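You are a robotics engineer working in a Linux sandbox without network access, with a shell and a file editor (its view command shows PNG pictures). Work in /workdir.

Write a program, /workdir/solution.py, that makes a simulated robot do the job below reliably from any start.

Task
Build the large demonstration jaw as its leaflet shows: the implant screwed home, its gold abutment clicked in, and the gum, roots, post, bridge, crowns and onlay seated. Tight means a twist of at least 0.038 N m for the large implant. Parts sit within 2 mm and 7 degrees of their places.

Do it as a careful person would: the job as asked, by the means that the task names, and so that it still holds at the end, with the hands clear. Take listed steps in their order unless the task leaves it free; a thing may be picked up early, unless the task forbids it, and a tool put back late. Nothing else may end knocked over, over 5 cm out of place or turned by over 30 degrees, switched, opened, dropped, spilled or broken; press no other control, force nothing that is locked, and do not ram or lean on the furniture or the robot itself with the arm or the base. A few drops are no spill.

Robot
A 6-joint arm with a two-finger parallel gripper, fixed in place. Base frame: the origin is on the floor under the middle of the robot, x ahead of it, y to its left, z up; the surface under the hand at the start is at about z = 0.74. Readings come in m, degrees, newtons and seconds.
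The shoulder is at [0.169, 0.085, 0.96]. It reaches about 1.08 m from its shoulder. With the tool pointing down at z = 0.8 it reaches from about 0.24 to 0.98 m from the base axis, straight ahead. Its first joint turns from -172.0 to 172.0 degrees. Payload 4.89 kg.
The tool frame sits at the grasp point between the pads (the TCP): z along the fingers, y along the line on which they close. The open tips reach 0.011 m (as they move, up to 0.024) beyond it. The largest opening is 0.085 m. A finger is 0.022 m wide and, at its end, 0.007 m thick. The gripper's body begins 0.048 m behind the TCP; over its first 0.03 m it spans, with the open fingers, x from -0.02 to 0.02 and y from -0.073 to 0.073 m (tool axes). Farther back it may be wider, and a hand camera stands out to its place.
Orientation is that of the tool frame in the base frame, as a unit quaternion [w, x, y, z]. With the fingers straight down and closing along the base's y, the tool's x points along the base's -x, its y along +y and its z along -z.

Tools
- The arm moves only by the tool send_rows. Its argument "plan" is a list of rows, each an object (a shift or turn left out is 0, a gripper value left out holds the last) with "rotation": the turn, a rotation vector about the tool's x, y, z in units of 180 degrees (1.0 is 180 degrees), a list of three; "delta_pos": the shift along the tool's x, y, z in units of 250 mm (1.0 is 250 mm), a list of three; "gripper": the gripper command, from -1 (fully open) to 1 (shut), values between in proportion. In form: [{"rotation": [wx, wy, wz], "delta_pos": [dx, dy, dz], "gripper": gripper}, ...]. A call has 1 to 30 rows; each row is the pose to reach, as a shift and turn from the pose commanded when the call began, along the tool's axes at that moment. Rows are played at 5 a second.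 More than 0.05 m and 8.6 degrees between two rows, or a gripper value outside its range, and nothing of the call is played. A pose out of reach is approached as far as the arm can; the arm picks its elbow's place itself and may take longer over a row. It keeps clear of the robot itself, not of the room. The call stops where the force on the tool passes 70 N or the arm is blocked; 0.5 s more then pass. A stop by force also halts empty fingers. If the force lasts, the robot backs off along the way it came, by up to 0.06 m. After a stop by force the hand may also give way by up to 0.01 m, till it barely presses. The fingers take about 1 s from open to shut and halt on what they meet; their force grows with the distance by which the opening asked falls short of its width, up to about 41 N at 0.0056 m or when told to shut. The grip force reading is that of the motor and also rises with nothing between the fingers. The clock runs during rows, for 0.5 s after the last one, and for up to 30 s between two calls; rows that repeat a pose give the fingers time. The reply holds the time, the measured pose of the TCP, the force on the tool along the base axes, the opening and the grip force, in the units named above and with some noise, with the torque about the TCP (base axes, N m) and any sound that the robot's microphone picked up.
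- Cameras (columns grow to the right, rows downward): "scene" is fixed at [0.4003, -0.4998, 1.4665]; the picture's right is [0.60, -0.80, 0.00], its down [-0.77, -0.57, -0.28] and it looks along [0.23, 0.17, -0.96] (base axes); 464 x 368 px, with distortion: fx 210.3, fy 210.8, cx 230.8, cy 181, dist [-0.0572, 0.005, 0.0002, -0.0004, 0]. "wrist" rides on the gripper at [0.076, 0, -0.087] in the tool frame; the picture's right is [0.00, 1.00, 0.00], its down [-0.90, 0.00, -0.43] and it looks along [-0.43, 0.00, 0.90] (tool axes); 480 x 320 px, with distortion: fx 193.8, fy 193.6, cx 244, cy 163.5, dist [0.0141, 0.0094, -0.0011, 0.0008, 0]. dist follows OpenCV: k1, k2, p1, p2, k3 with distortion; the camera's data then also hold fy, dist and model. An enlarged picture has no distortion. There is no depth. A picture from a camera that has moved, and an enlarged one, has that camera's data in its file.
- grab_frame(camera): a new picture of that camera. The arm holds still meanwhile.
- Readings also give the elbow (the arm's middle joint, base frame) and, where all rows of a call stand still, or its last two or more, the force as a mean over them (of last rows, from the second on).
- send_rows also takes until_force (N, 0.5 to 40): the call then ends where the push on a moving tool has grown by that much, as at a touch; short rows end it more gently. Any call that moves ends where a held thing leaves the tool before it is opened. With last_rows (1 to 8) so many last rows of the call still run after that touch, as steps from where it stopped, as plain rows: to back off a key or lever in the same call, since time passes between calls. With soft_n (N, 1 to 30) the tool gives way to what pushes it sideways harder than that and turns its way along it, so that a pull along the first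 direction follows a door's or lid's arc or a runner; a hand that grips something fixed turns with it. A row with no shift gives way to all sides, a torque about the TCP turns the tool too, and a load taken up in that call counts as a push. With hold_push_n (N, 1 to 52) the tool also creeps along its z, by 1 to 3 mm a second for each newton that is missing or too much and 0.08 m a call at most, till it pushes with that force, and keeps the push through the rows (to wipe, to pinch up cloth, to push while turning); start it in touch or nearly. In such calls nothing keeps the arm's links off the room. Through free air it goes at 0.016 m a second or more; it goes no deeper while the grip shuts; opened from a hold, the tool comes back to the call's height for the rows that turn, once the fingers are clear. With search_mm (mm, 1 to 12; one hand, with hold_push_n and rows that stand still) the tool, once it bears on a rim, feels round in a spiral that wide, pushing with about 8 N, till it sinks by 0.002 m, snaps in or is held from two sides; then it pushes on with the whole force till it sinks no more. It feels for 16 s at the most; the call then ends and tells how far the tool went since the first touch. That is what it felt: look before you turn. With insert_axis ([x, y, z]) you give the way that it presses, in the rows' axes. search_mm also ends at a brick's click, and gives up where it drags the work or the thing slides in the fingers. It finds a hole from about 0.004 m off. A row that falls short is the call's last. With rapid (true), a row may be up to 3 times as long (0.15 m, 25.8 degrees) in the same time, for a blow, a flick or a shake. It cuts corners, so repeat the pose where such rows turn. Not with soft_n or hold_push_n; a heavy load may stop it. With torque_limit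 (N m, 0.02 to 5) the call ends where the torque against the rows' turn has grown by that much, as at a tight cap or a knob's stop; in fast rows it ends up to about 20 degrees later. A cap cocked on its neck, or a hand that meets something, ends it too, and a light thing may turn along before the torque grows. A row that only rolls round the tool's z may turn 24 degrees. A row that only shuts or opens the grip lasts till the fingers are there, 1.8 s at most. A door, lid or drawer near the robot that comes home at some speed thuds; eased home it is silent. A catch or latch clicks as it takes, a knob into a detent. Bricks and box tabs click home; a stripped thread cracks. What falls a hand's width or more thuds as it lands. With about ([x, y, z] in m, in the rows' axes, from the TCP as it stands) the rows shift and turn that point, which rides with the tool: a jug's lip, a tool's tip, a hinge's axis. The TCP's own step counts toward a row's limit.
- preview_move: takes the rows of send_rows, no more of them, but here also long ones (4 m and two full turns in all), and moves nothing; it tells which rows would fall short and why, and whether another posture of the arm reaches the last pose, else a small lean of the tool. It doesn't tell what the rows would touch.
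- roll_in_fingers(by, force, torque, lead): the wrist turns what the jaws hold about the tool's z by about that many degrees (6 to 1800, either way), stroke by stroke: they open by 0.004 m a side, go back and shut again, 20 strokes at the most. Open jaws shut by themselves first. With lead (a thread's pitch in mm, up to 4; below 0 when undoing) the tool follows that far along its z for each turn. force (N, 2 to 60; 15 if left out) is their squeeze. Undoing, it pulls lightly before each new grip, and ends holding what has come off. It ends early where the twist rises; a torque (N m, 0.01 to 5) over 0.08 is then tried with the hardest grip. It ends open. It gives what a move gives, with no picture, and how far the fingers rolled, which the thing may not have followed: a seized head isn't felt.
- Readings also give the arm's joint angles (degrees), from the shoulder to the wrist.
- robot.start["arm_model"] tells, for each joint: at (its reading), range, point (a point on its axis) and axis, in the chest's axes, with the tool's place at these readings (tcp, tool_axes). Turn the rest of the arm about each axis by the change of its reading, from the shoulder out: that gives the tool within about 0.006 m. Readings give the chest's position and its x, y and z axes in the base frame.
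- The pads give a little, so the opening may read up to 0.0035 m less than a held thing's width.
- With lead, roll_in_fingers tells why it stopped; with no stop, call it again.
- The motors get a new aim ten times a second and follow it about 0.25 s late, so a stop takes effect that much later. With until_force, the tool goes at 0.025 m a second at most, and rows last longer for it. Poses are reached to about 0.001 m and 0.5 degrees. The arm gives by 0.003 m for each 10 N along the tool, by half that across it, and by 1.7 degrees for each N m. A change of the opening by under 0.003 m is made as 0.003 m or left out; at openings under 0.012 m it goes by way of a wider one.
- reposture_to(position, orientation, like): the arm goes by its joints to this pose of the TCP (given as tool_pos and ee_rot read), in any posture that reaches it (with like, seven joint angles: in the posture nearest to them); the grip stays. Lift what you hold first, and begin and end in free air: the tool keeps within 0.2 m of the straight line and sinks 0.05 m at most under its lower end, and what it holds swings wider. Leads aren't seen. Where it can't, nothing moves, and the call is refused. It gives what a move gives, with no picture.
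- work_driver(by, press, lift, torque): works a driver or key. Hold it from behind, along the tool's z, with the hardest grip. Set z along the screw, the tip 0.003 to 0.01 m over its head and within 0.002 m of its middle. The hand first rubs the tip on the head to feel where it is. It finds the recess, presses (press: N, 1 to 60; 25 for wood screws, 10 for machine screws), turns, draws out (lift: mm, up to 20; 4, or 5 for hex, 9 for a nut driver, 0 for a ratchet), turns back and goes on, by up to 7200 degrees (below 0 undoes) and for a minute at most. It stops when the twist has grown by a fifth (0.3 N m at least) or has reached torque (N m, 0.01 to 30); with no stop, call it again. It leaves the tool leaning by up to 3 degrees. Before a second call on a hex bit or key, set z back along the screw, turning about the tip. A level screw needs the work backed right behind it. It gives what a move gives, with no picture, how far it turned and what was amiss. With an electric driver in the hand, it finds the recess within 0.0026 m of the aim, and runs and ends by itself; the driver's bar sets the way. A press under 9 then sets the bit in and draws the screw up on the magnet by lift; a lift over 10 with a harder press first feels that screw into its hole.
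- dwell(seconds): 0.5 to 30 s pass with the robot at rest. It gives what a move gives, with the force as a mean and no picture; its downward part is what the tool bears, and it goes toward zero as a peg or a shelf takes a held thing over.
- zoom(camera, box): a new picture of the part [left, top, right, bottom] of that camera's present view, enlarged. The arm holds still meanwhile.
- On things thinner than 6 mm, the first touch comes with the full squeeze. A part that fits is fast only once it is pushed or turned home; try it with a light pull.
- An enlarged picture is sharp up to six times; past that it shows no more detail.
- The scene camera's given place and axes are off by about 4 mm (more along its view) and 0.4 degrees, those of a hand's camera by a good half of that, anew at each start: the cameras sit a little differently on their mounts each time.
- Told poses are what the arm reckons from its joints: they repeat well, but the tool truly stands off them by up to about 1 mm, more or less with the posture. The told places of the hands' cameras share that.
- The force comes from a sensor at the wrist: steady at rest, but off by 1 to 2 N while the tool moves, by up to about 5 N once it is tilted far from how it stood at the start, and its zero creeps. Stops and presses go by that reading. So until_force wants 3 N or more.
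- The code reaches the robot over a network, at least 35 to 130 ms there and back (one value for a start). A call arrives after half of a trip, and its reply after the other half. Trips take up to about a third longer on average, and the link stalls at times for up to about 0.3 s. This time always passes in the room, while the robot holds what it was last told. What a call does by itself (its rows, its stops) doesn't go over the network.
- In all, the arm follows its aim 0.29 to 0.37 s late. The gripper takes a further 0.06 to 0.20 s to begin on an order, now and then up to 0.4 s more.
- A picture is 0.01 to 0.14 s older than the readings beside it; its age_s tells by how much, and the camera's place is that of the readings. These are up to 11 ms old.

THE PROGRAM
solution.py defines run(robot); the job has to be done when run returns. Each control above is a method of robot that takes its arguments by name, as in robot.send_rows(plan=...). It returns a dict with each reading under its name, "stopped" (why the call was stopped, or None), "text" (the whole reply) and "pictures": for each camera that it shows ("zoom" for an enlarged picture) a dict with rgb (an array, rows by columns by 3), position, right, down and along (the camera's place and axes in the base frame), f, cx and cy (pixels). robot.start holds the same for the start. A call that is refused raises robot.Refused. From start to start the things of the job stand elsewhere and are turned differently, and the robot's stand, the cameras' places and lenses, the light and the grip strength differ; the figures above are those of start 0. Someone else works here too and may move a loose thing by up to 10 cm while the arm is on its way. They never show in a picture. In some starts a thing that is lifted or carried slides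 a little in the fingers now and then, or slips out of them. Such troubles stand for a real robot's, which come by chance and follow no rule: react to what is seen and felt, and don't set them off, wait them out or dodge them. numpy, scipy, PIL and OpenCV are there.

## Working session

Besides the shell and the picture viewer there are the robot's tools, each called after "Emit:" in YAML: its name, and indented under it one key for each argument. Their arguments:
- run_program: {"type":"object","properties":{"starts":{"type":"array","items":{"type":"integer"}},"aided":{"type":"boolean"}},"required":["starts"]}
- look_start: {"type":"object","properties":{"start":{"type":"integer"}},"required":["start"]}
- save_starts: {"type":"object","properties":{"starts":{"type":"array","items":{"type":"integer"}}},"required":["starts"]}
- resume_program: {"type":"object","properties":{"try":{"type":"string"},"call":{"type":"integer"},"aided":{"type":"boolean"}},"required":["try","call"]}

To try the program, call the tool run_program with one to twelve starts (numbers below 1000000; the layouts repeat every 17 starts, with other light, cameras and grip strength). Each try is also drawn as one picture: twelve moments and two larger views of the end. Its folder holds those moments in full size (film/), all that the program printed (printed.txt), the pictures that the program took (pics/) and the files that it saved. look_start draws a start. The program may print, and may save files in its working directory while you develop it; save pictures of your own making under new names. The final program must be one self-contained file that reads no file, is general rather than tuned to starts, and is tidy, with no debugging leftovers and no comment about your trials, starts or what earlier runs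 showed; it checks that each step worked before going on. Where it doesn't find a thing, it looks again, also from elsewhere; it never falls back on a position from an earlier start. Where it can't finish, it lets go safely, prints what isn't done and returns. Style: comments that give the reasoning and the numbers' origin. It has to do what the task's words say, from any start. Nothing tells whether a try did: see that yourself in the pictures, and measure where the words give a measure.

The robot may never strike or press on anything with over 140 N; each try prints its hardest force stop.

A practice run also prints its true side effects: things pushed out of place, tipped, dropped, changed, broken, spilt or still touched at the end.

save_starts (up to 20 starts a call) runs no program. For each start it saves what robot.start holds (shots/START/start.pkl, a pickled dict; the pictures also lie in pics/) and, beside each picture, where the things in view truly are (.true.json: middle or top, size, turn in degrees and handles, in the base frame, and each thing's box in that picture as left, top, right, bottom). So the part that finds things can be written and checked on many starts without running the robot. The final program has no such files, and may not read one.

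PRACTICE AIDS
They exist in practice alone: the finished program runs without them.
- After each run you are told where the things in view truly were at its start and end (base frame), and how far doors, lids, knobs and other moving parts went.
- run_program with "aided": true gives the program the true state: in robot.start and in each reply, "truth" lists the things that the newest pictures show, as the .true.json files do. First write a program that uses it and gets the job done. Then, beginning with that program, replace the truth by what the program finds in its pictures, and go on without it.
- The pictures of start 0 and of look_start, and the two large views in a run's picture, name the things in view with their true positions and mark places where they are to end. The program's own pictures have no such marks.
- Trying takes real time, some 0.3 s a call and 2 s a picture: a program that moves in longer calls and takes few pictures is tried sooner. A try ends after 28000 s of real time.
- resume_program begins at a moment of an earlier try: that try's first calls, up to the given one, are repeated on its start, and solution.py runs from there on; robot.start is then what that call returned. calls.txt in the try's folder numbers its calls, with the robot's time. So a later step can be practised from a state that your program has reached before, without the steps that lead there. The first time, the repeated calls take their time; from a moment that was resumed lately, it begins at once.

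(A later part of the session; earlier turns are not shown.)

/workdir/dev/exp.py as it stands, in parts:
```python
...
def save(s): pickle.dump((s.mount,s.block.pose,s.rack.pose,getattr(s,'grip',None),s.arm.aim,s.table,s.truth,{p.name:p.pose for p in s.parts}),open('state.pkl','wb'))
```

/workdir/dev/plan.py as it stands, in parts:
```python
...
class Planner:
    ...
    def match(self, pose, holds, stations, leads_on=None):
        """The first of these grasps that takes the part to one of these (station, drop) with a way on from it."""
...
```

Emit:
run_program:
  starts: [125,126,127,128,129,130,131,132,133,134]
  aided: false

```text
start 125: the program ran to its end; ended at 956 s after 528 calls; force stops 0; side effects: none; picture: runs/056_start125/film.png
truly, at the start (base frame, m): demonstration jaw block middle [0.63, -0.479, 0.769], turned -96.0 degrees; gum strip middle [0.735, -0.475, 0.745], turned -90.0 degrees; hollow canine root middle [0.574, -0.296, 0.763], turned 84.0 degrees; premolar root middle [0.752, -0.586, 0.769], turned -3.0 degrees; molar root middle [0.74, -0.337, 0.769], turned 19.0 degrees; drilled molar middle [0.635, -0.232, 0.769], turned 155.0 degrees; core post middle [0.51, -0.35, 0.776], turned -90.0 degrees; molar onlay middle [0.512, -0.632, 0.779], turned -90.0 degrees; large bridge middle [0.499, -0.18, 0.753], turned -89.0 degrees; large pointed crown middle [0.831, -0.502, 0.756], turned -120.0 degrees; large implant crown middle [0.796, -0.611, 0.753], turned 90.0 degrees; large implant middle [0.428, -0.339, 0.746], turned -148.0 degrees; implant abutment middle [0.511, -0.538, 0.779], turned -90.0 degrees; address label middle [0.722, -0.145, 0.815], turned -90.0 degrees; blue mailer right inner wall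 middle [0.58, -0.087, 0.741], turned to 0.0 degrees (shut 90.0, open 0.0); label feeder middle [0.756, -0.145, 0.777], turned -90.0 degrees
truly, at the end (base frame, m): demonstration jaw block middle [0.63, -0.479, 0.769], turned -96.0 degrees; gum strip middle [0.629, -0.479, 0.797], turned -96.0 degrees; hollow canine root middle [0.637, -0.41, 0.784], turned -97.0 degrees; molar onlay middle [0.621, -0.547, 0.823], turned -98.0 degrees; large bridge middle [0.628, -0.489, 0.82], turned -96.0 degrees; large pointed crown middle [0.637, -0.41, 0.822], turned -95.0 degrees; large implant crown middle [0.635, -0.433, 0.821], turned -96.0 degrees; large implant middle [0.635, -0.433, 0.786], turned 102.0 degrees; root rack middle [0.511, -0.467, 0.758], turned -90.0 degrees; address label middle [0.722, -0.145, 0.815], turned -90.0 degrees; label feeder middle [0.756, -0.145, 0.777], turned -90.0 degrees; blue mailer right inner wall middle [0.58, -0.087, 0.741], turned to 0.0 degrees (shut 90.0, open 0.0); demonstration jaw leaflet middle [0.975, -0.468, 0.873], turned -94.0 degrees; blue mailer right outer wall middle [0.58, -0.023, 0.741], turned to -0.0 degrees (shut 90.0, open 0.0); blue mailer right back ear middle [0.667, -0.016, 0.741], turned to 0.0 degrees (shut 90.0, open 0.0)
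truly, parts that move: blue mailer right inner wall turns from 90 (shut) to 0 (open) degrees: 0 at the start, 0 to 0 on the way, 0 at the end; blue mailer right outer wall turns from 90 (shut) to 0 (open) degrees: -0 at the start, -0 to -0 on the way, -0 at the end; blue mailer right wall top turns from 90 (shut) to 0 (open) degrees: 0 at the start, 0 to 0 on the way, 0 at the end; blue mailer right front ear turns from 90 (shut) to 0 (open) degrees: -0 at the start, -0 to -0 on the way, -0 at the end; blue mailer right back ear turns from 90 (shut) to 0 (open) degrees: 0 at the start, 0 to 0 on the way, 0 at the end
The jaw is built.

start 126: the program ran to its end; ended at 931 s after 533 calls; force stops 0; side effects: none; picture: runs/056_start126/film.png
truly, at the start (base frame, m): demonstration jaw block middle [0.576, -0.44, 0.769], turned -88.0 degrees; gum strip middle [0.691, -0.418, 0.745], turned -89.0 degrees; hollow canine root middle [0.771, -0.42, 0.763], turned 167.0 degrees; premolar root middle [0.417, -0.486, 0.769], turned 53.0 degrees; molar root middle [0.415, -0.204, 0.769], turned -129.0 degrees; drilled molar middle [0.492, -0.186, 0.769], turned -152.0 degrees; core post middle [0.487, -0.363, 0.776], turned -91.0 degrees; molar onlay middle [0.481, -0.644, 0.779], turned -91.0 degrees; large bridge middle [0.587, -0.226, 0.753], turned 132.0 degrees; large pointed crown middle [0.757, -0.596, 0.756], turned 67.0 degrees; large implant crown middle [0.415, -0.667, 0.753], turned -161.0 degrees; large implant middle [0.695, -0.555, 0.747], turned 71.0 degrees; implant abutment middle [0.483, -0.551, 0.779], turned -91.0 degrees; root rack middle [0.485, -0.48, 0.758], turned -91.0 degrees
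truly, at the end (base frame, m): demonstration jaw block middle [0.575, -0.44, 0.769], turned -88.0 degrees; gum strip middle [0.575, -0.44, 0.797], turned -88.0 degrees; molar onlay middle [0.577, -0.508, 0.823], turned -90.0 degrees; large bridge middle [0.575, -0.45, 0.82], turned -88.0 degrees; large pointed crown middle [0.573, -0.37, 0.822], turned -88.0 degrees; large implant crown middle [0.574, -0.394, 0.821], turned -89.0 degrees; root rack middle [0.485, -0.48, 0.758], turned -91.0 degrees; address label middle [0.672, -0.145, 0.815], turned -90.0 degrees; label feeder middle [0.706, -0.145, 0.777], turned -90.0 degrees; blue mailer right inner wall middle [0.53, -0.087, 0.741], turned to 0.0 degrees (shut 90.0, open 0.0); blue mailer right outer wall middle [0.53, -0.023, 0.741], turned to -0.0 degrees (shut 90.0, open 0.0); blue mailer right front ear middle [0.443, -0.016, 0.741], turned to -0.0 degrees (shut 90.0, open 0.0)
truly, parts that move: blue mailer right front ear turns from 90 (shut) to 0 (open) degrees: -0 at the start, -0 to -0 on the way, -0 at the end; blue mailer front wall turns from 90 (shut) to 0 (open) degrees: 0 at the start, 0 to 0 on the way, 0 at the end; blue mailer right outer wall turns from 90 (shut) to 0 (open) degrees: -0 at the start, -0 to -0 on the way, -0 at the end; blue mailer right inner wall turns from 90 (shut) to 0 (open) degrees: 0 at the start, 0 to 0 on the way, 0 at the end; blue mailer right wall top turns from 90 (shut) to 0 (open) degrees: 0 at the start, 0 to 0 on the way, 0 at the end; blue mailer right back ear turns from 90 (shut) to 0 (open) degrees: 0 at the start, 0 to 0 on the way, 0 at the end; blue mailer right lid wing turns from 90 (shut) to 0 (open) degrees: 0 at the start, 0 to 0 on the way, 0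 at the end; blue mailer back wall turns from 90 (shut) to 0 (open) degrees: -0 at the start, -0 to -0 on the way, -0 at the end
implant crown: the fingers did not close on the implant crown
The jaw is built.

start 127: the program ran to its end; ended at 845 s after 483 calls; force stops 0; side effects: none; picture: runs/056_start127/film.png
truly, at the start (base frame, m): demonstration jaw block middle [0.692, -0.503, 0.769], turned -88.0 degrees; gum strip middle [0.785, -0.475, 0.745], turned -90.0 degrees; hollow canine root middle [0.615, -0.424, 0.763], turned -117.0 degrees; premolar root middle [0.501, -0.359, 0.769], turned 138.0 degrees; molar root middle [0.767, -0.341, 0.769], turned 177.0 degrees; drilled molar middle [0.678, -0.34, 0.769], turned -163.0 degrees; core post middle [0.57, -0.358, 0.776], turned -90.0 degrees; molar onlay middle [0.57, -0.639, 0.779], turned -90.0 degrees; large bridge middle [0.546, -0.192, 0.753], turned -162.0 degrees; large pointed crown middle [0.508, -0.519, 0.756], turned -79.0 degrees; large implant crown middle [0.773, -0.643, 0.753], turned 95.0 degrees; large implant middle [0.849, -0.459, 0.747], turned 136.0 degrees; implant abutment middle [0.57, -0.546, 0.779], turned -90.0 degrees
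truly, at the end (base frame, m): demonstration jaw block middle [0.692, -0.503, 0.769], turned -88.0 degrees; gum strip middle [0.692, -0.503, 0.797], turned -88.0 degrees; hollow canine root middle [0.689, -0.433, 0.784], turned 92.0 degrees; molar onlay middle [0.694, -0.572, 0.823], turned -89.0 degrees; large bridge middle [0.692, -0.512, 0.82], turned -87.0 degrees; large pointed crown middle [0.689, -0.432, 0.822], turned -88.0 degrees; large implant crown middle [0.69, -0.457, 0.821], turned -87.0 degrees; large implant middle [0.69, -0.457, 0.786], turned 96.0 degrees; root rack middle [0.57, -0.475, 0.758], turned -90.0 degrees; address label middle [0.772, -0.145, 0.815], turned -90.0 degrees; label feeder middle [0.806, -0.145, 0.777], turned -90.0 degrees; blue mailer right inner wall middle [0.63, -0.087, 0.741], turned to 0.0 degrees (shut 90.0, open 0.0); demonstration jaw leaflet middle [1.024, -0.4, 0.873], turned -82.0 degrees
truly, parts that move: blue mailer right front ear turns from 90 (shut) to 0 (open) degrees: -0 at the start, -0 to -0 on the way, -0 at the end; blue mailer right wall top turns from 90 (shut) to 0 (open) degrees: 0 at the start, 0 to 0 on the way, 0 at the end; blue mailer right inner wall turns from 90 (shut) to 0 (open) degrees: 0 at the start, 0 to 0 on the way, 0 at the end; blue mailer right back ear turns from 90 (shut) to 0 (open) degrees: 0 at the start, 0 to 0 on the way, 0 at the end; blue mailer right lid wing turns from 90 (shut) to 0 (open) degrees: 0 at the start, 0 to 0 on the way, 0 at the end; blue mailer right outer wall turns from 90 (shut) to 0 (open) degrees: -0 at the start, -0 to -0 on the way, -0 at the end
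The jaw is built.

start 128: the program ran to its end; ended at 817 s after 460 calls; force stops 0; side effects: none; picture: runs/056_start128/film.png
truly, at the start (base frame, m): demonstration jaw block middle [0.673, -0.387, 0.769], turned -84.0 degrees; gum strip middle [0.793, -0.359, 0.745], turned -89.0 degrees; hollow canine root middle [0.688, -0.068, 0.763], turned 10.0 degrees; premolar root middle [0.749, -0.569, 0.769], turned -50.0 degrees; molar root middle [0.511, -0.337, 0.769], turned 167.0 degrees; drilled molar middle [0.517, -0.137, 0.769], turned 143.0 degrees; core post middle [0.57, -0.258, 0.776], turned -90.0 degrees; molar onlay middle [0.57, -0.539, 0.779], turned -90.0 degrees; large bridge middle [0.663, -0.216, 0.753], turned -159.0 degrees; large pointed crown middle [0.847, -0.507, 0.756], turned -15.0 degrees; large implant crown middle [0.801, -0.539, 0.753], turned 162.0 degrees; large implant middle [0.761, -0.162, 0.747], turned 141.0 degrees; implant abutment middle [0.57, -0.446, 0.779], turned -90.0 degrees; blue mailer right front ear middle [0.543, 0.084, 0.741], turned to -0.0 degrees (shut 90.0, open 0.0); blue mailer right outer wall middle [0.63, 0.077, 0.741], turned to -0.0 degrees (shut 90.0, open 0.0); blue mailer right wall top middle [0.63, 0.045, 0.741], turned to 0.0 degrees (shut 90.0, open 0.0)
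truly, at the end (base frame, m): demonstration jaw block middle [0.673, -0.387, 0.769], turned -84.0 degrees; gum strip middle [0.673, -0.387, 0.797], turned -84.0 degrees; hollow canine root middle [0.666, -0.317, 0.784], turned -84.0 degrees; drilled molar middle [0.68, -0.455, 0.79], turned -84.0 degrees; molar onlay middle [0.68, -0.455, 0.823], turned -86.0 degrees; large bridge middle [0.674, -0.397, 0.82], turned -84.0 degrees; large pointed crown middle [0.666, -0.317, 0.822], turned -84.0 degrees; large implant crown middle [0.669, -0.341, 0.821], turned -84.0 degrees; root rack middle [0.57, -0.375, 0.758], turned -90.0 degrees; address label middle [0.772, -0.045, 0.815], turned -90.0 degrees; label feeder middle [0.806, -0.045, 0.777], turned -90.0 degrees; blue mailer right inner wall middle [0.63, 0.013, 0.741], turned to 0.0 degrees (shut 90.0, open 0.0); demonstration jaw leaflet middle [0.99, -0.352, 0.873], turned -94.0 degrees; blue mailer right wall top middle [0.63, 0.045, 0.741], turned to 0.0 degrees (shut 90.0, open 0.0)
truly, parts that move: blue mailer right front ear turns from 90 (shut) to 0 (open) degrees: -0 at the start, -0 to -0 on the way, -0 at the end; blue mailer right outer wall turns from 90 (shut) to 0 (open) degrees: -0 at the start, -0 to -0 on the way, -0 at the end; blue mailer right wall top turns from 90 (shut) to 0 (open) degrees: 0 at the start, 0 to 0 on the way, 0 at the end; blue mailer right inner wall turns from 90 (shut) to 0 (open) degrees: 0 at the start, 0 to 0 on the way, 0 at the end; blue mailer right lid wing turns from 90 (shut) to 0 (open) degrees: 0 at the start, 0 to 0 on the way, 0 at the end
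The jaw is built.

start 129: the program ran to its end; ended at 1133 s after 625 calls; force stops 0; side effects: none; picture: runs/056_start129/film.png
truly, at the start (base frame, m): demonstration jaw block middle [0.609, -0.464, 0.769], turned -88.0 degrees; gum strip middle [0.714, -0.502, 0.745], turned -84.0 degrees; hollow canine root middle [0.609, -0.319, 0.763], turned -25.0 degrees; premolar root middle [0.636, -0.627, 0.769], turned -73.0 degrees; molar root middle [0.8, -0.445, 0.769], turned -11.0 degrees; drilled molar middle [0.442, -0.357, 0.769], turned 60.0 degrees; core post middle [0.51, -0.385, 0.776], turned -89.0 degrees; molar onlay middle [0.514, -0.666, 0.779], turned -89.0 degrees; large bridge middle [0.574, -0.215, 0.753], turned 44.0 degrees; large pointed crown middle [0.58, -0.64, 0.756], turned 135.0 degrees; large implant crown middle [0.713, -0.659, 0.753], turned -9.0 degrees; large implant middle [0.446, -0.6, 0.747], turned 131.0 degrees; implant abutment middle [0.513, -0.573, 0.779], turned -89.0 degrees; address label middle [0.722, -0.145, 0.815], turned -90.0 degrees; label feeder middle [0.756, -0.145, 0.777], turned -90.0 degrees; blue mailer right inner wall middle [0.58, -0.087, 0.741], turned to 0.0 degrees (shut 90.0, open 0.0)
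truly, at the end (base frame, m): demonstration jaw block middle [0.609, -0.463, 0.769], turned -88.0 degrees; gum strip middle [0.609, -0.463, 0.797], turned -88.0 degrees; hollow canine root middle [0.607, -0.393, 0.784], turned 92.0 degrees; molar onlay middle [0.612, -0.532, 0.823], turned -89.0 degrees; large bridge middle [0.609, -0.473, 0.82], turned -88.0 degrees; large pointed crown middle [0.606, -0.393, 0.822], turned -88.0 degrees; large implant crown middle [0.608, -0.417, 0.821], turned -88.0 degrees; large implant middle [0.608, -0.417, 0.786], turned 96.0 degrees; root rack middle [0.512, -0.502, 0.758], turned -89.0 degrees; address label middle [0.722, -0.145, 0.815], turned -90.0 degrees; label feeder middle [0.756, -0.145, 0.777], turned -90.0 degrees; blue mailer right inner wall middle [0.58, -0.087, 0.741], turned to 0.0 degrees (shut 90.0, open 0.0); blue mailer right wall top middle [0.58, -0.055, 0.741], turned to 0.0 degrees (shut 90.0, open 0.0); blue mailer right outer wall middle [0.58, -0.023, 0.741], turned to -0.0 degrees (shut 90.0, open 0.0); blue mailer right front ear middle [0.493, -0.016, 0.741], turned to -0.0 degrees (shut 90.0, open 0.0); blue mailer right back ear middle [0.667, -0.016, 0.741], turned to 0.0 degrees (shut 90.0, open 0.0)
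truly, parts that move: blue mailer right inner wall turns from 90 (shut) to 0 (open) degrees: 0 at the start, 0 to 0 on the way, 0 at the end; blue mailer right front ear turns from 90 (shut) to 0 (open) degrees: -0 at the start, -0 to -0 on the way, -0 at the end; blue mailer right outer wall turns from 90 (shut) to 0 (open) degrees: -0 at the start, -0 to -0 on the way, -0 at the end; blue mailer right wall top turns from 90 (shut) to 0 (open) degrees: 0 at the start, 0 to 0 on the way, 0 at the end; blue mailer right back ear turns from 90 (shut) to 0 (open) degrees: 0 at the start, 0 to 0 on the way, 0 at the end; blue mailer right lid wing turns from 90 (shut) to 0 (open) degrees: 0 at the start, 0 to 0 on the way, 0 at the end; blue mailer front wall turns from 90 (shut) to 0 (open) degrees: 0 at the start, 0 to 0 on the way, 0 at the end; blue mailer lid turns from 90 (shut) to 0 (open) degrees: -0 at the start, -0 to -0 on the way, -0 at the end
gum: it slipped out of the fingers
premolar root: the arm was stopped on its way (stopped in row 7: the held thing left the tool; the commanded pose is now the measured one)
The jaw is built.

start 130: the program ran to its end; ended at 1150 s after 617 calls; force stops 0; side effects: none; picture: runs/056_start130/film.png
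truly, at the start (base frame, m): demonstration jaw block middle [0.597, -0.416, 0.769], turned -91.0 degrees; gum strip middle [0.697, -0.395, 0.745], turned -87.0 degrees; hollow canine root middle [0.734, -0.421, 0.751], turned 167.0 degrees; premolar root middle [0.413, -0.481, 0.769], turned -177.0 degrees; molar root middle [0.598, -0.192, 0.769], turned 91.0 degrees; drilled molar middle [0.594, -0.244, 0.769], turned 57.0 degrees; core post middle [0.51, -0.232, 0.776], turned -90.0 degrees; molar onlay middle [0.512, -0.514, 0.779], turned -90.0 degrees; large bridge middle [0.668, -0.209, 0.753], turned -84.0 degrees; large pointed crown middle [0.764, -0.437, 0.756], turned 134.0 degrees; large implant crown middle [0.425, -0.307, 0.753], turned 30.0 degrees; large implant middle [0.445, -0.538, 0.747], turned -161.0 degrees; implant abutment middle [0.511, -0.42, 0.779], turned -90.0 degrees; address label middle [0.672, -0.045, 0.815], turned -90.0 degrees; label feeder middle [0.706, -0.045, 0.777], turned -90.0 degrees; root rack middle [0.511, -0.35, 0.758], turned -90.0 degrees
truly, at the end (base frame, m): demonstration jaw block middle [0.619, -0.45, 0.769], turned -92.0 degrees; gum strip middle [0.619, -0.45, 0.797], turned -92.0 degrees; hollow canine root middle [0.622, -0.38, 0.784], turned -92.0 degrees; drilled molar middle [0.616, -0.518, 0.79], turned -93.0 degrees; molar onlay middle [0.617, -0.518, 0.823], turned -93.0 degrees; large bridge middle [0.618, -0.46, 0.82], turned -92.0 degrees; large pointed crown middle [0.622, -0.38, 0.822], turned -92.0 degrees; large implant crown middle [0.621, -0.404, 0.821], turned -92.0 degrees; large implant middle [0.621, -0.404, 0.786], turned 122.0 degrees; root rack middle [0.511, -0.35, 0.758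], turned -90.0 degrees; address label middle [0.672, -0.045, 0.815], turned -90.0 degrees; demonstration jaw leaflet middle [0.914, -0.352, 0.873], turned -95.0 degrees; label feeder middle [0.706, -0.045, 0.777], turned -90.0 degrees; blue mailer right inner wall middle [0.53, 0.013, 0.741], turned to 0.0 degrees (shut 90.0, open 0.0)
truly, parts that move: blue mailer right inner wall turns from 90 (shut) to 0 (open) degrees: 0 at the start, 0 to 0 on the way, 0 at the end; blue mailer right wall top turns from 90 (shut) to 0 (open) degrees: 0 at the start, 0 to 0 on the way, 0 at the end; blue mailer right back ear turns from 90 (shut) to 0 (open) degrees: 0 at the start, 0 to 0 on the way, 0 at the end; blue mailer right lid wing turns from 90 (shut) to 0 (open) degrees: 0 at the start, 0 to 0 on the way, 0 at the end; blue mailer front wall turns from 90 (shut) to 0 (open) degrees: 0 at the start, 0 to 0 on the way, 0 at the end; blue mailer right front ear turns from 90 (shut) to 0 (open) degrees: -0 at the start, -0 to -0 on the way, -0 at the end; blue mailer left front ear turns from 90 (shut) to 0 (open) degrees: -0 at the start, -0 to -0 on the way, -0 at the end; blue mailer left outer wall turns from 90 (shut) to 0 (open) degrees: -0 at the start, -0 to -0 on the way, -0 at the end
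implant: the block has moved
The jaw is built.

start 131: the program ran to its end; ended at 891 s after 516 calls; force stops 0; side effects: none; picture: runs/056_start131/film.png
truly, at the start (base frame, m): demonstration jaw block middle [0.518, -0.554, 0.769], turned -97.0 degrees; gum strip middle [0.632, -0.57, 0.745], turned -87.0 degrees; hollow canine root middle [0.469, -0.767, 0.763], turned -174.0 degrees; premolar root middle [0.371, -0.628, 0.769], turned -168.0 degrees; molar root middle [0.357, -0.71, 0.769], turned -2.0 degrees; drilled molar middle [0.419, -0.598, 0.774], turned -90.0 degrees; molar onlay middle [0.419, -0.739, 0.779], turned -90.0 degrees; large bridge middle [0.616, -0.382, 0.753], turned -33.0 degrees; large pointed crown middle [0.346, -0.479, 0.756], turned 99.0 degrees; large implant crown middle [0.355, -0.79, 0.753], turned 21.0 degrees; large implant middle [0.664, -0.753, 0.747], turned 35.0 degrees; implant abutment middle [0.42, -0.646, 0.779], turned -90.0 degrees
truly, at the end (base frame, m): demonstration jaw block middle [0.518, -0.554, 0.769], turned -97.0 degrees; gum strip middle [0.518, -0.554, 0.797], turned -97.0 degrees; hollow canine root middle [0.526, -0.485, 0.784], turned 83.0 degrees; drilled molar middle [0.509, -0.622, 0.79], turned -99.0 degrees; molar onlay middle [0.509, -0.622, 0.823], turned -98.0 degrees; large bridge middle [0.516, -0.564, 0.82], turned -97.0 degrees; large pointed crown middle [0.526, -0.484, 0.822], turned -97.0 degrees; large implant crown middle [0.524, -0.509, 0.821], turned -98.0 degrees; large implant middle [0.524, -0.509, 0.786], turned 86.0 degrees; root rack middle [0.42, -0.575, 0.758], turned -90.0 degrees; address label middle [0.622, -0.245, 0.815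], turned -90.0 degrees; label feeder middle [0.656, -0.245, 0.777], turned -90.0 degrees; blue mailer right inner wall middle [0.48, -0.187, 0.741], turned to 0.0 degrees (shut 90.0, open 0.0); demonstration jaw leaflet middle [0.824, -0.553, 0.873], turned -92.0 degrees; blue mailer right wall top middle [0.48, -0.155, 0.741], turned to 0.0 degrees (shut 90.0, open 0.0); blue mailer right outer wall middle [0.48, -0.123, 0.741], turned to -0.0 degrees (shut 90.0, open 0.0)
truly, parts that move: blue mailer right outer wall turns from 90 (shut) to 0 (open) degrees: -0 at the start, -0 to -0 on the way, -0 at the end; blue mailer right wall top turns from 90 (shut) to 0 (open) degrees: 0 at the start, 0 to 0 on the way, 0 at the end; blue mailer right front ear turns from 90 (shut) to 0 (open) degrees: -0 at the start, -0 to -0 on the way, -0 at the end; blue mailer right inner wall turns from 90 (shut) to 0 (open) degrees: 0 at the start, 0 to 0 on the way, 0 at the end; blue mailer right lid wing turns from 90 (shut) to 0 (open) degrees: 0 at the start, 0 to 0 on the way, 0 at the end; blue mailer right back ear turns from 90 (shut) to 0 (open) degrees: 0 at the start, 0 to 0 on the way, 0 at the end; blue mailer tuck flap turns from 90 (shut) to 0 (open) degrees: -0 at the start, -0 to -0 on the way, -0 at the end; blue mailer front wall turns from 90 (shut) to 0 (open) degrees: 0 at the start, 0 to 0 on the way, 0 at the end
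gum: it is stuck
The jaw is built.

start 132: the program ran to its end; ended at 1011 s after 552 calls; force stops 0; side effects: none; picture: runs/056_start132/film.png
truly, at the start (base frame, m): demonstration jaw block middle [0.536, -0.466, 0.769], turned -96.0 degrees; gum strip middle [0.653, -0.483, 0.745], turned -92.0 degrees; hollow canine root middle [0.358, -0.399, 0.763], turned 112.0 degrees; premolar root middle [0.357, -0.556, 0.769], turned -8.0 degrees; molar root middle [0.477, -0.281, 0.769], turned -169.0 degrees; drilled molar middle [0.653, -0.319, 0.769], turned 46.0 degrees; molar onlay middle [0.42, -0.639, 0.779], turned -90.0 degrees; large bridge middle [0.476, -0.221, 0.753], turned 11.0 degrees; large pointed crown middle [0.356, -0.644, 0.756], turned 103.0 degrees; large implant crown middle [0.714, -0.42, 0.753], turned 176.0 degrees; large implant middle [0.63, -0.262, 0.747], turned 22.0 degrees; implant abutment middle [0.42, -0.546, 0.779], turned -90.0 degrees; root rack middle [0.42, -0.475, 0.758], turned -90.0 degrees
truly, at the end (base frame, m): demonstration jaw block middle [0.535, -0.466, 0.769], turned -95.0 degrees; gum strip middle [0.535, -0.466, 0.797], turned -96.0 degrees; molar onlay middle [0.528, -0.534, 0.823], turned -97.0 degrees; large bridge middle [0.534, -0.475, 0.82], turned -95.0 degrees; large pointed crown middle [0.542, -0.395, 0.822], turned -95.0 degrees; large implant crown middle [0.54, -0.42, 0.821], turned -96.0 degrees; large implant middle [0.54, -0.42, 0.786], turned 89.0 degrees; root rack middle [0.42, -0.475, 0.758], turned -90.0 degrees; address label middle [0.622, -0.145, 0.815], turned -90.0 degrees; label feeder middle [0.656, -0.145, 0.777], turned -90.0 degrees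; blue mailer right inner wall middle [0.48, -0.087, 0.741], turned to 0.0 degrees (shut 90.0, open 0.0); demonstration jaw leaflet middle [0.864, -0.378, 0.873], turned -85.0 degrees; blue mailer right wall top middle [0.48, -0.055, 0.741], turned to 0.0 degrees (shut 90.0, open 0.0); blue mailer right outer wall middle [0.48, -0.023, 0.741], turned to -0.0 degrees (shut 90.0, open 0.0); blue mailer right front ear middle [0.393, -0.016, 0.741], turned to -0.0 degrees (shut 90.0, open 0.0)
truly, parts that move: blue mailer right outer wall turns from 90 (shut) to 0 (open) degrees: -0 at the start, -0 to -0 on the way, -0 at the end; blue mailer right wall top turns from 90 (shut) to 0 (open) degrees: 0 at the start, 0 to 0 on the way, 0 at the end; blue mailer right front ear turns from 90 (shut) to 0 (open) degrees: -0 at the start, -0 to -0 on the way, -0 at the end; blue mailer right inner wall turns from 90 (shut) to 0 (open) degrees: 0 at the start, 0 to 0 on the way, 0 at the end; blue mailer right back ear turns from 90 (shut) to 0 (open) degrees: 0 at the start, 0 to 0 on the way, 0 at the end; blue mailer right lid wing turns from 90 (shut) to 0 (open) degrees: 0 at the start, 0 to 0 on the way, 0 at the end; blue mailer front wall turns from 90 (shut) to 0 (open) degrees: 0 at the start, 0 to 0 on the way, 0 at the end; blue mailer back wall turns from 90 (shut) to 0 (open) degrees: -0 at the start, -0 to -0 on the way, -0 at the end
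gum: the fingers met something beside the gum
The jaw is built.

start 133: the program ran to its end; ended at 913 s after 532 calls; force stops 0; side effects: none; picture: runs/056_start133/film.png
truly, at the start (base frame, m): demonstration jaw block middle [0.559, -0.38, 0.769], turned -93.0 degrees; gum strip middle [0.651, -0.386, 0.745], turned -86.0 degrees; hollow canine root middle [0.713, -0.499, 0.763], turned 32.0 degrees; premolar root middle [0.421, -0.332, 0.769], turned -66.0 degrees; molar root middle [0.404, -0.564, 0.769], turned 38.0 degrees; drilled molar middle [0.409, -0.412, 0.769], turned 179.0 degrees; core post middle [0.47, -0.308, 0.776], turned -90.0 degrees; molar onlay middle [0.47, -0.589, 0.779], turned -90.0 degrees; large bridge middle [0.666, -0.219, 0.753], turned 166.0 degrees; large pointed crown middle [0.785, -0.423, 0.756], turned 21.0 degrees; large implant crown middle [0.648, -0.542, 0.753], turned -21.0 degrees; large implant middle [0.758, -0.291, 0.747], turned 89.0 degrees; implant abutment middle [0.47, -0.496, 0.779], turned -90.0 degrees; root rack middle [0.47, -0.425, 0.758], turned -90.0 degrees
truly, at the end (base frame, m): demonstration jaw block middle [0.559, -0.38, 0.769], turned -93.0 degrees; gum strip middle [0.559, -0.38, 0.797], turned -93.0 degrees; molar onlay middle [0.556, -0.448, 0.823], turned -94.0 degrees; large bridge middle [0.559, -0.389, 0.82], turned -92.0 degrees; large pointed crown middle [0.563, -0.31, 0.822], turned -93.0 degrees; large implant crown middle [0.562, -0.334, 0.821], turned -93.0 degrees; large implant middle [0.561, -0.334, 0.786], turned 90.0 degrees; root rack middle [0.47, -0.425, 0.758], turned -90.0 degrees; address label middle [0.672, -0.095, 0.815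], turned -90.0 degrees; label feeder middle [0.706, -0.095, 0.777], turned -90.0 degrees; blue mailer right inner wall middle [0.53, -0.037, 0.741], turned to 0.0 degrees (shut 90.0, open 0.0); blue mailer right wall top middle [0.53, -0.005, 0.741], turned to 0.0 degrees (shut 90.0, open 0.0); blue mailer right outer wall middle [0.53, 0.027, 0.741], turned to -0.0 degrees (shut 90.0, open 0.0); blue mailer right front ear middle [0.443, 0.034, 0.741], turned to -0.0 degrees (shut 90.0, open 0.0); demonstration jaw leaflet middle [0.921, -0.328, 0.873], turned -92.0 degrees
truly, parts that move: blue mailer right front ear turns from 90 (shut) to 0 (open) degrees: -0 at the start, -0 to -0 on the way, -0 at the end; blue mailer front wall turns from 90 (shut) to 0 (open) degrees: 0 at the start, 0 to 0 on the way, 0 at the end; blue mailer right outer wall turns from 90 (shut) to 0 (open) degrees: -0 at the start, -0 to -0 on the way, -0 at the end; blue mailer right inner wall turns from 90 (shut) to 0 (open) degrees: 0 at the start, 0 to 0 on the way, 0 at the end; blue mailer right wall top turns from 90 (shut) to 0 (open) degrees: 0 at the start, 0 to 0 on the way, 0 at the end; blue mailer right back ear turns from 90 (shut) to 0 (open) degrees: 0 at the start, 0 to 0 on the way, 0 at the end; blue mailer back wall turns from 90 (shut) to 0 (open) degrees: -0 at the start, -0 to -0 on the way, -0 at the end; blue mailer right lid wing turns from 90 (shut) to 0 (open) degrees: 0 at the start, 0 to 0 on the way, 0 at the end
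pointed crown: it slipped out of the fingers
The jaw is built.

start 134: the program ran to its end; ended at 777 s after 437 calls; force stops 0; side effects: none; picture: runs/056_start134/film.png
truly, at the start (base frame, m): demonstration jaw block middle [0.581, -0.514, 0.769], turned -91.0 degrees; gum strip middle [0.694, -0.594, 0.745], turned -102.0 degrees; hollow canine root middle [0.75, -0.427, 0.763], turned -164.0 degrees; premolar root middle [0.512, -0.555, 0.769], turned -161.0 degrees; molar root middle [0.413, -0.529, 0.769], turned -67.0 degrees; drilled molar middle [0.395, -0.637, 0.769], turned 62.0 degrees; core post middle [0.47, -0.408, 0.776], turned -90.0 degrees; molar onlay middle [0.47, -0.689, 0.779], turned -90.0 degrees; large bridge middle [0.457, -0.261, 0.753], turned -36.0 degrees; large pointed crown middle [0.54, -0.71, 0.756], turned 106.0 degrees; large implant crown middle [0.453, -0.744, 0.753], turned -70.0 degrees; large implant middle [0.731, -0.575, 0.753], turned -7.0 degrees; implant abutment middle [0.47, -0.596, 0.779], turned -90.0 degrees; address label middle [0.672, -0.195, 0.815], turned -90.0 degrees; blue mailer right inner wall middle [0.53, -0.137, 0.741], turned to 0.0 degrees (shut 90.0, open 0.0); blue mailer right wall top middle [0.53, -0.105, 0.741], turned to 0.0 degrees (shut 90.0, open 0.0)
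truly, at the end (base frame, m): demonstration jaw block middle [0.58, -0.514, 0.769], turned -91.0 degrees; gum strip middle [0.58, -0.514, 0.797], turned -91.0 degrees; hollow canine root middle [0.582, -0.444, 0.784], turned -91.0 degrees; drilled molar middle [0.579, -0.582, 0.79], turned -91.0 degrees; molar onlay middle [0.579, -0.583, 0.823], turned -92.0 degrees; large bridge middle [0.58, -0.524, 0.82], turned -91.0 degrees; large pointed crown middle [0.582, -0.444, 0.822], turned -91.0 degrees; large implant crown middle [0.582, -0.468, 0.821], turned -91.0 degrees; large implant middle [0.581, -0.468, 0.786], turned 87.0 degrees; root rack middle [0.47, -0.525, 0.758], turned -90.0 degrees; address label middle [0.672, -0.195, 0.815], turned -90.0 degrees; label feeder middle [0.706, -0.195, 0.777], turned -90.0 degrees; blue mailer right inner wall middle [0.53, -0.137, 0.741], turned to 0.0 degrees (shut 90.0, open 0.0); blue mailer right wall top middle [0.53, -0.105, 0.741], turned to 0.0 degrees (shut 90.0, open 0.0); demonstration jaw leaflet middle [0.918, -0.441, 0.873], turned -88.0 degrees; blue mailer right outer wall middle [0.53, -0.073, 0.741], turned to -0.0 degrees (shut 90.0, open 0.0)
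truly, parts that move: blue mailer right inner wall turns from 90 (shut) to 0 (open) degrees: 0 at the start, 0 to 0 on the way, 0 at the end; blue mailer right wall top turns from 90 (shut) to 0 (open) degrees: 0 at the start, 0 to 0 on the way, 0 at the end; blue mailer right front ear turns from 90 (shut) to 0 (open) degrees: -0 at the start, -0 to -0 on the way, -0 at the end; blue mailer right outer wall turns from 90 (shut) to 0 (open) degrees: -0 at the start, -0 to -0 on the way, -0 at the end; blue mailer right back ear turns from 90 (shut) to 0 (open) degrees: 0 at the start, 0 to 0 on the way, 0 at the end; blue mailer right lid wing turns from 90 (shut) to 0 (open) degrees: 0 at the start, 0 to 0 on the way, 0 at the end
The jaw is built.
```

```bash
cd /workdir; cp solution.py dev/good_056.py.txt; cmp solution.py runs/056_start134/solution.py && echo same; python - <<'E'
from PIL import Image
import glob
ims=[]
for d in sorted(glob.glob('runs/056_start*')):
    im=Image.open(d+'/film.png'); ims.append(im.crop((660,600,1260,1000)).resize((480,320)))
W=Image.new('RGB',(480*3,320*4))
for i,im in enumerate(ims): W.paste(im,(480*(i%3),320*(i//3)))
W.save('dev/ends.png')
E
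ls runs/056_start126 runs/056_start126/film | head -40; cat dev/t_calls.py
```

```text
same
runs/056_start126:
calls.txt
film
film.png
pics
printed.txt
solution.py

runs/056_start126/film:
00_0s.png
01_55s.png
02_81s.png
03_139s.png
04_180s.png
05_281s.png
06_352s.png
07_418s.png
08_520s.png
09_651s.png
10_762s.png
11_931s.png
import sys,glob,cv2,numpy as np
def zoomfiles(folder):
    calls=[l.split() for l in open(f'/workdir/runs/{folder}/calls.txt')]
    z=[int(c[0]) for c in calls if c[3]=='zoom']
    f=sorted(glob.glob(f'/workdir/runs/{folder}/pics/*zoom.png'))
    assert len(z)==len(f),(len(z),len(f))
    return dict(zip(z,f))
if __name__=='__main__':
    Z=zoomfiles(sys.argv[1]); ims=[]
    for c in map(int,sys.argv[2:]):
        im=np.uint8(np.clip(cv2.imread(Z[c])*1.4,0,255)); im=cv2.resize(im,(400,267)); cv2.putText(im,str(c),(5,20),0,.7,(0,255,255),2); ims.append(im)
    while len(ims)%4: ims.append(ims[0]*0)
    cv2.imwrite('/workdir/dev/sheet.png',np.vstack([np.hstack(ims[i:i+4]) for i in range(0,len(ims),4)]))
```

View /workdir/dev/ends.png

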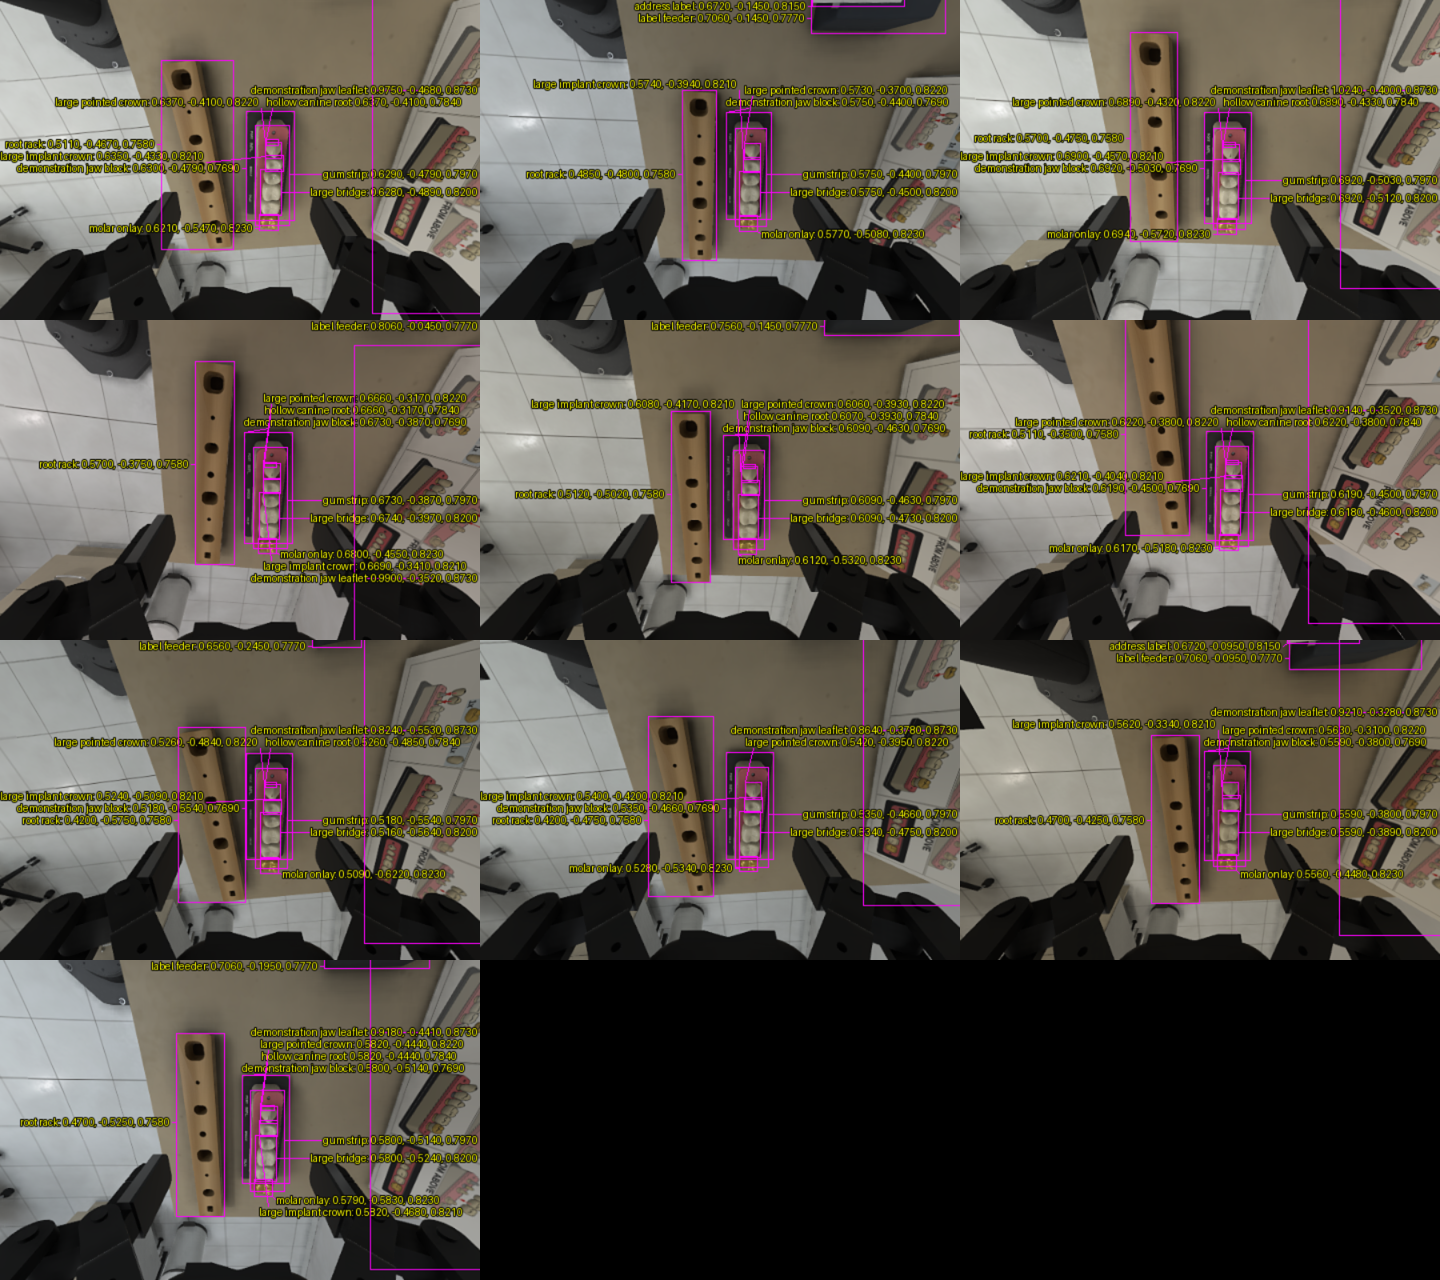

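```bash
cd /workdir; grep -H "^END implant \[" runs/*/printed.txt | cut -c1-90 | awk '{print $1,$(NF-1)}' | sed 's/runs\///; s/\/printed.txt:END//' | tr '\n' ';' | cut -c1-2500; echo; for s in 125 130 134; do echo == $s; grep -n -A8 roll_in runs/056_start$s/calls.txt | cut -c1-260; done
```

```text
023_start1 -177.0;023_start3 -177.0;024_start0 -145.0;024_start11 -148.0;024_start2 115.0;024_start4 -176.0;024_start5 -147.0;024_start6 -159.0;025_start0 -176.0;025_start11 -146.0;025_start12 -178.0;025_start2 110.0;025_start3 -178.0;025_start5 -176.0;025_start7 -177.0;025_start8 -175.0;026_start10 -175.0;026_start13 -179.0;026_start14 -177.0;026_start15 -180.0;026_start16 179.0;026_start24 -176.0;026_start26 -176.0;026_start27 -176.0;026_start28 -147.0;026_start29 -176.0;026_start30 -175.0;026_start9 -177.0;027_start31 -177.0;027_start32 -143.0;027_start33 4.0;027_start34 -176.0;027_start35 -176.0;027_start36 112.0;027_start37 -176.0;027_start38 99.0;029_start39 -175.0;029_start40 -178.0;029_start41 -175.0;029_start43 63.0;029_start45 -147.0;029_start46 -175.0;029_start49 -147.0;029_start53 112.0;031_start67 -172.0;031_start69 -177.0;031_start70 111.0;031_start71 -145.0;031_start72 -176.0;031_start73 -178.0;031_start74 -162.0;031_start75 -176.0;031_start79 -147.0;031_start80 -177.0;031_start83 -180.0;033_start77 -176.0;033_start82 -175.0;033_start86 -178.0;033_start88 -147.0;043_start1008 -175.0;043_start1012 -176.0;043_start1021 -176.0;043_start1080 -177.0;043_start1116 -149.0;043_start96 -146.0;044_start2 -159.0;044_start96 -70.0;047_start106 -178.0;050_start110 -176.0;051_start119 -56.0;051_start120 -177.0;051_start121 110.0;051_start122 -177.0;051_start123 -175.0;051_start124 -11.0;052_start106 -178.0;053_start106 -178.0;054_start106 -178.0;055_start106 -178.0;

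== 125
117:117 304.7 s roll_in_fingers
118:118 328.8 s roll_in_fingers
119-119 329.7 s send_rows
120-120 331.4 s send_rows
121-121 334.1 s send_rows
122-122 335.6 s send_rows
123-123 337.1 s send_rows
124-124 338.2 s send_rows
125-125 339.9 s send_rows
126-126 339.9 s zoom
== 130
185:185 403.2 s roll_in_fingers
186:186 428.1 s roll_in_fingers
187-187 429.2 s send_rows
188-188 431.0 s send_rows
189-189 432.2 s send_rows
190-190 433.8 s send_rows
191-191 435.6 s send_rows
192-192 436.8 s send_rows
193-193 438.7 s send_rows
194-194 438.8 s zoom
== 134
95:95 257.8 s roll_in_fingers
96:96 281.0 s roll_in_fingers
97-97 281.9 s send_rows
98-98 284.0 s send_rows
99-99 285.4 s send_rows
100-100 286.9 s send_rows
101-101 288.4 s send_rows
102-102 289.5 s send_rows
103-103 291.2 s send_rows
104-104 291.3 s zoom
```

```bash
cd /workdir; python - <<'E'
import numpy as np
# block(x,y,yaw), gum, onlay, bridge, pointed, implant crown : x,y,z,yaw
R={125:[(630,-479,-96),(629,-479,797,-96),(621,-547,823,-98),(628,-489,820,-96),(637,-410,822,-95),(635,-433,821,-96)],
126:[(575,-440,-88),(575,-440,797,-88),(577,-508,823,-90),(575,-450,820,-88),(573,-370,822,-88),(574,-394,821,-89)],
127:[(692,-503,-88),(692,-503,797,-88),(694,-572,823,-89),(692,-512,820,-87),(689,-432,822,-88),(690,-457,821,-87)],
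128:[(673,-387,-84),(673,-387,797,-84),(680,-455,823,-86),(674,-397,820,-84),(666,-317,822,-84),(669,-341,821,-84)],
129:[(609,-463,-88),(609,-463,797,-88),(612,-532,823,-89),(609,-473,820,-88),(606,-393,822,-88),(608,-417,821,-88)],
130:[(619,-450,-92),(619,-450,797,-92),(617,-518,823,-93),(618,-460,820,-92),(622,-380,822,-92),(621,-404,821,-92)],
131:[(518,-554,-97),(518,-554,797,-97),(509,-622,823,-98),(516,-564,820,-97),(526,-484,822,-97),(524,-509,821,-98)],
132:[(535,-466,-95),(535,-466,797,-96),(528,-534,823,-97),(534,-475,820,-95),(542,-395,822,-95),(540,-420,821,-96)],
133:[(559,-380,-93),(559,-380,797,-93),(556,-448,823,-94),(559,-389,820,-92),(563,-310,822,-93),(562,-334,821,-93)],
134:[(580,-514,-91),(580,-514,797,-91),(579,-583,823,-92),(580,-524,820,-91),(582,-444,822,-91),(582,-468,821,-91)]}
want=[(0,797),(68.9,823),(9.5,820),(-70,822),(-45.9,821)]
for s,(b,*P) in R.items():
    a=np.radians(b[2]); c,n=np.cos(a),np.sin(a); out=[]
    for p,w in zip(P,want):
        dx,dy=p[0]-b[0],p[1]-b[1]; out.append((np.linalg.norm([c*dx+n*dy-w[0],-n*dx+c*dy,p[2]-w[1]]),abs(p[3]-b[2])))
    print(s,'max mm %.1f max deg %d'%tuple(np.max(out,0)))
E
for s in 126 129 131 132 133; do echo == $s; python - <<E
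import re
L=[l.split() for l in open('runs/056_start$s/calls.txt')]
z=''.join('z' if l[3]=='zoom' else '.' for l in L)
print([m.start()+1 for m in re.finditer(r'(?:zz\.{1,3}){6,}',z)])
E
done
```

```text
125 max mm 1.9 max deg 2
126 max mm 0.9 max deg 2
127 max mm 1.2 max deg 1
128 max mm 0.9 max deg 2
129 max mm 0.6 max deg 1
130 max mm 0.9 max deg 1
131 max mm 1.0 max deg 1
132 max mm 1.6 max deg 2
133 max mm 1.0 max deg 1
134 max mm 1.2 max deg 1
== 126
[1, 423]
== 129
[1, 145, 253]
== 131
[1, 126]
== 132
[1, 147]
== 133
[1, 373]
```

```bash
cd /workdir; python - <<'E'
import glob,re,numpy as np,collections
D=collections.defaultdict(list)
for f in sorted(glob.glob('runs/*/printed.txt')):
    if int(f[5:8])<26: continue
    for l in open(f):
        m=re.match(r'END (.*?) \[(.*?)\] (\S+) (\S+)',l)
        if m:
            v=np.array(m[2].split(),float)
            if np.linalg.norm(v)<6: D[m[1]].append(v)
for k,v in D.items():
    v=np.array(v); h=np.hypot(v[:,0],v[:,1]); print(k,len(v),'mean',v.mean(0).round(2),'sd',v.std(0).round(2),'max horiz %.1f'%h.max(), 'n>1.7',(h>1.7).sum())
E
python dev/t_calls.py 056_start125 $(grep zoom runs/056_start125/calls.txt | tail -12 | cut -d' ' -f1)
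```

```text
implant 59 mean [-0.26 -0.08  0.  ] sd [0.36 0.48 0.  ] max horiz 1.4 n>1.7 0
gum 60 mean [ 0.08 -0.   -0.16] sd [0.37 0.4  0.05] max horiz 1.0 n>1.7 0
canine root 59 mean [-0.01 -0.08 -0.5 ] sd [0.46 0.53 0.  ] max horiz 1.4 n>1.7 0
premolar root 59 mean [-0.15 -0.06 -1.1 ] sd [0.52 0.47 0.  ] max horiz 1.3 n>1.7 0
molar root 58 mean [ 0.1   0.18 -1.16] sd [0.52 0.57 0.05] max horiz 1.5 n>1.7 0
drilled molar 59 mean [-0.55  0.16 -1.06] sd [0.44 0.64 0.05] max horiz 1.7 n>1.7 1
post 57 mean [-0.02  0.28 -0.7 ] sd [0.44 0.66 0.  ] max horiz 2.7 n>1.7 1
abutment 56 mean [-0.22 -0.03 -1.34] sd [0.36 0.48 0.33] max horiz 1.2 n>1.7 0
bridge 52 mean [-0.07 -0.38  0.1 ] sd [0.54 0.53 0.  ] max horiz 1.7 n>1.7 0
pointed crown 49 mean [-0.35 -0.93 -1.3 ] sd [0.54 0.61 0.  ] max horiz 2.2 n>1.7 9
implant crown 45 mean [-0.15 -0.01 -0.33] sd [0.44 0.47 0.34] max horiz 1.3 n>1.7 0
onlay 47 mean [-0.46 -0.15 -0.8 ] sd [0.55 0.62 0.  ] max horiz 1.8 n>1.7 2
```

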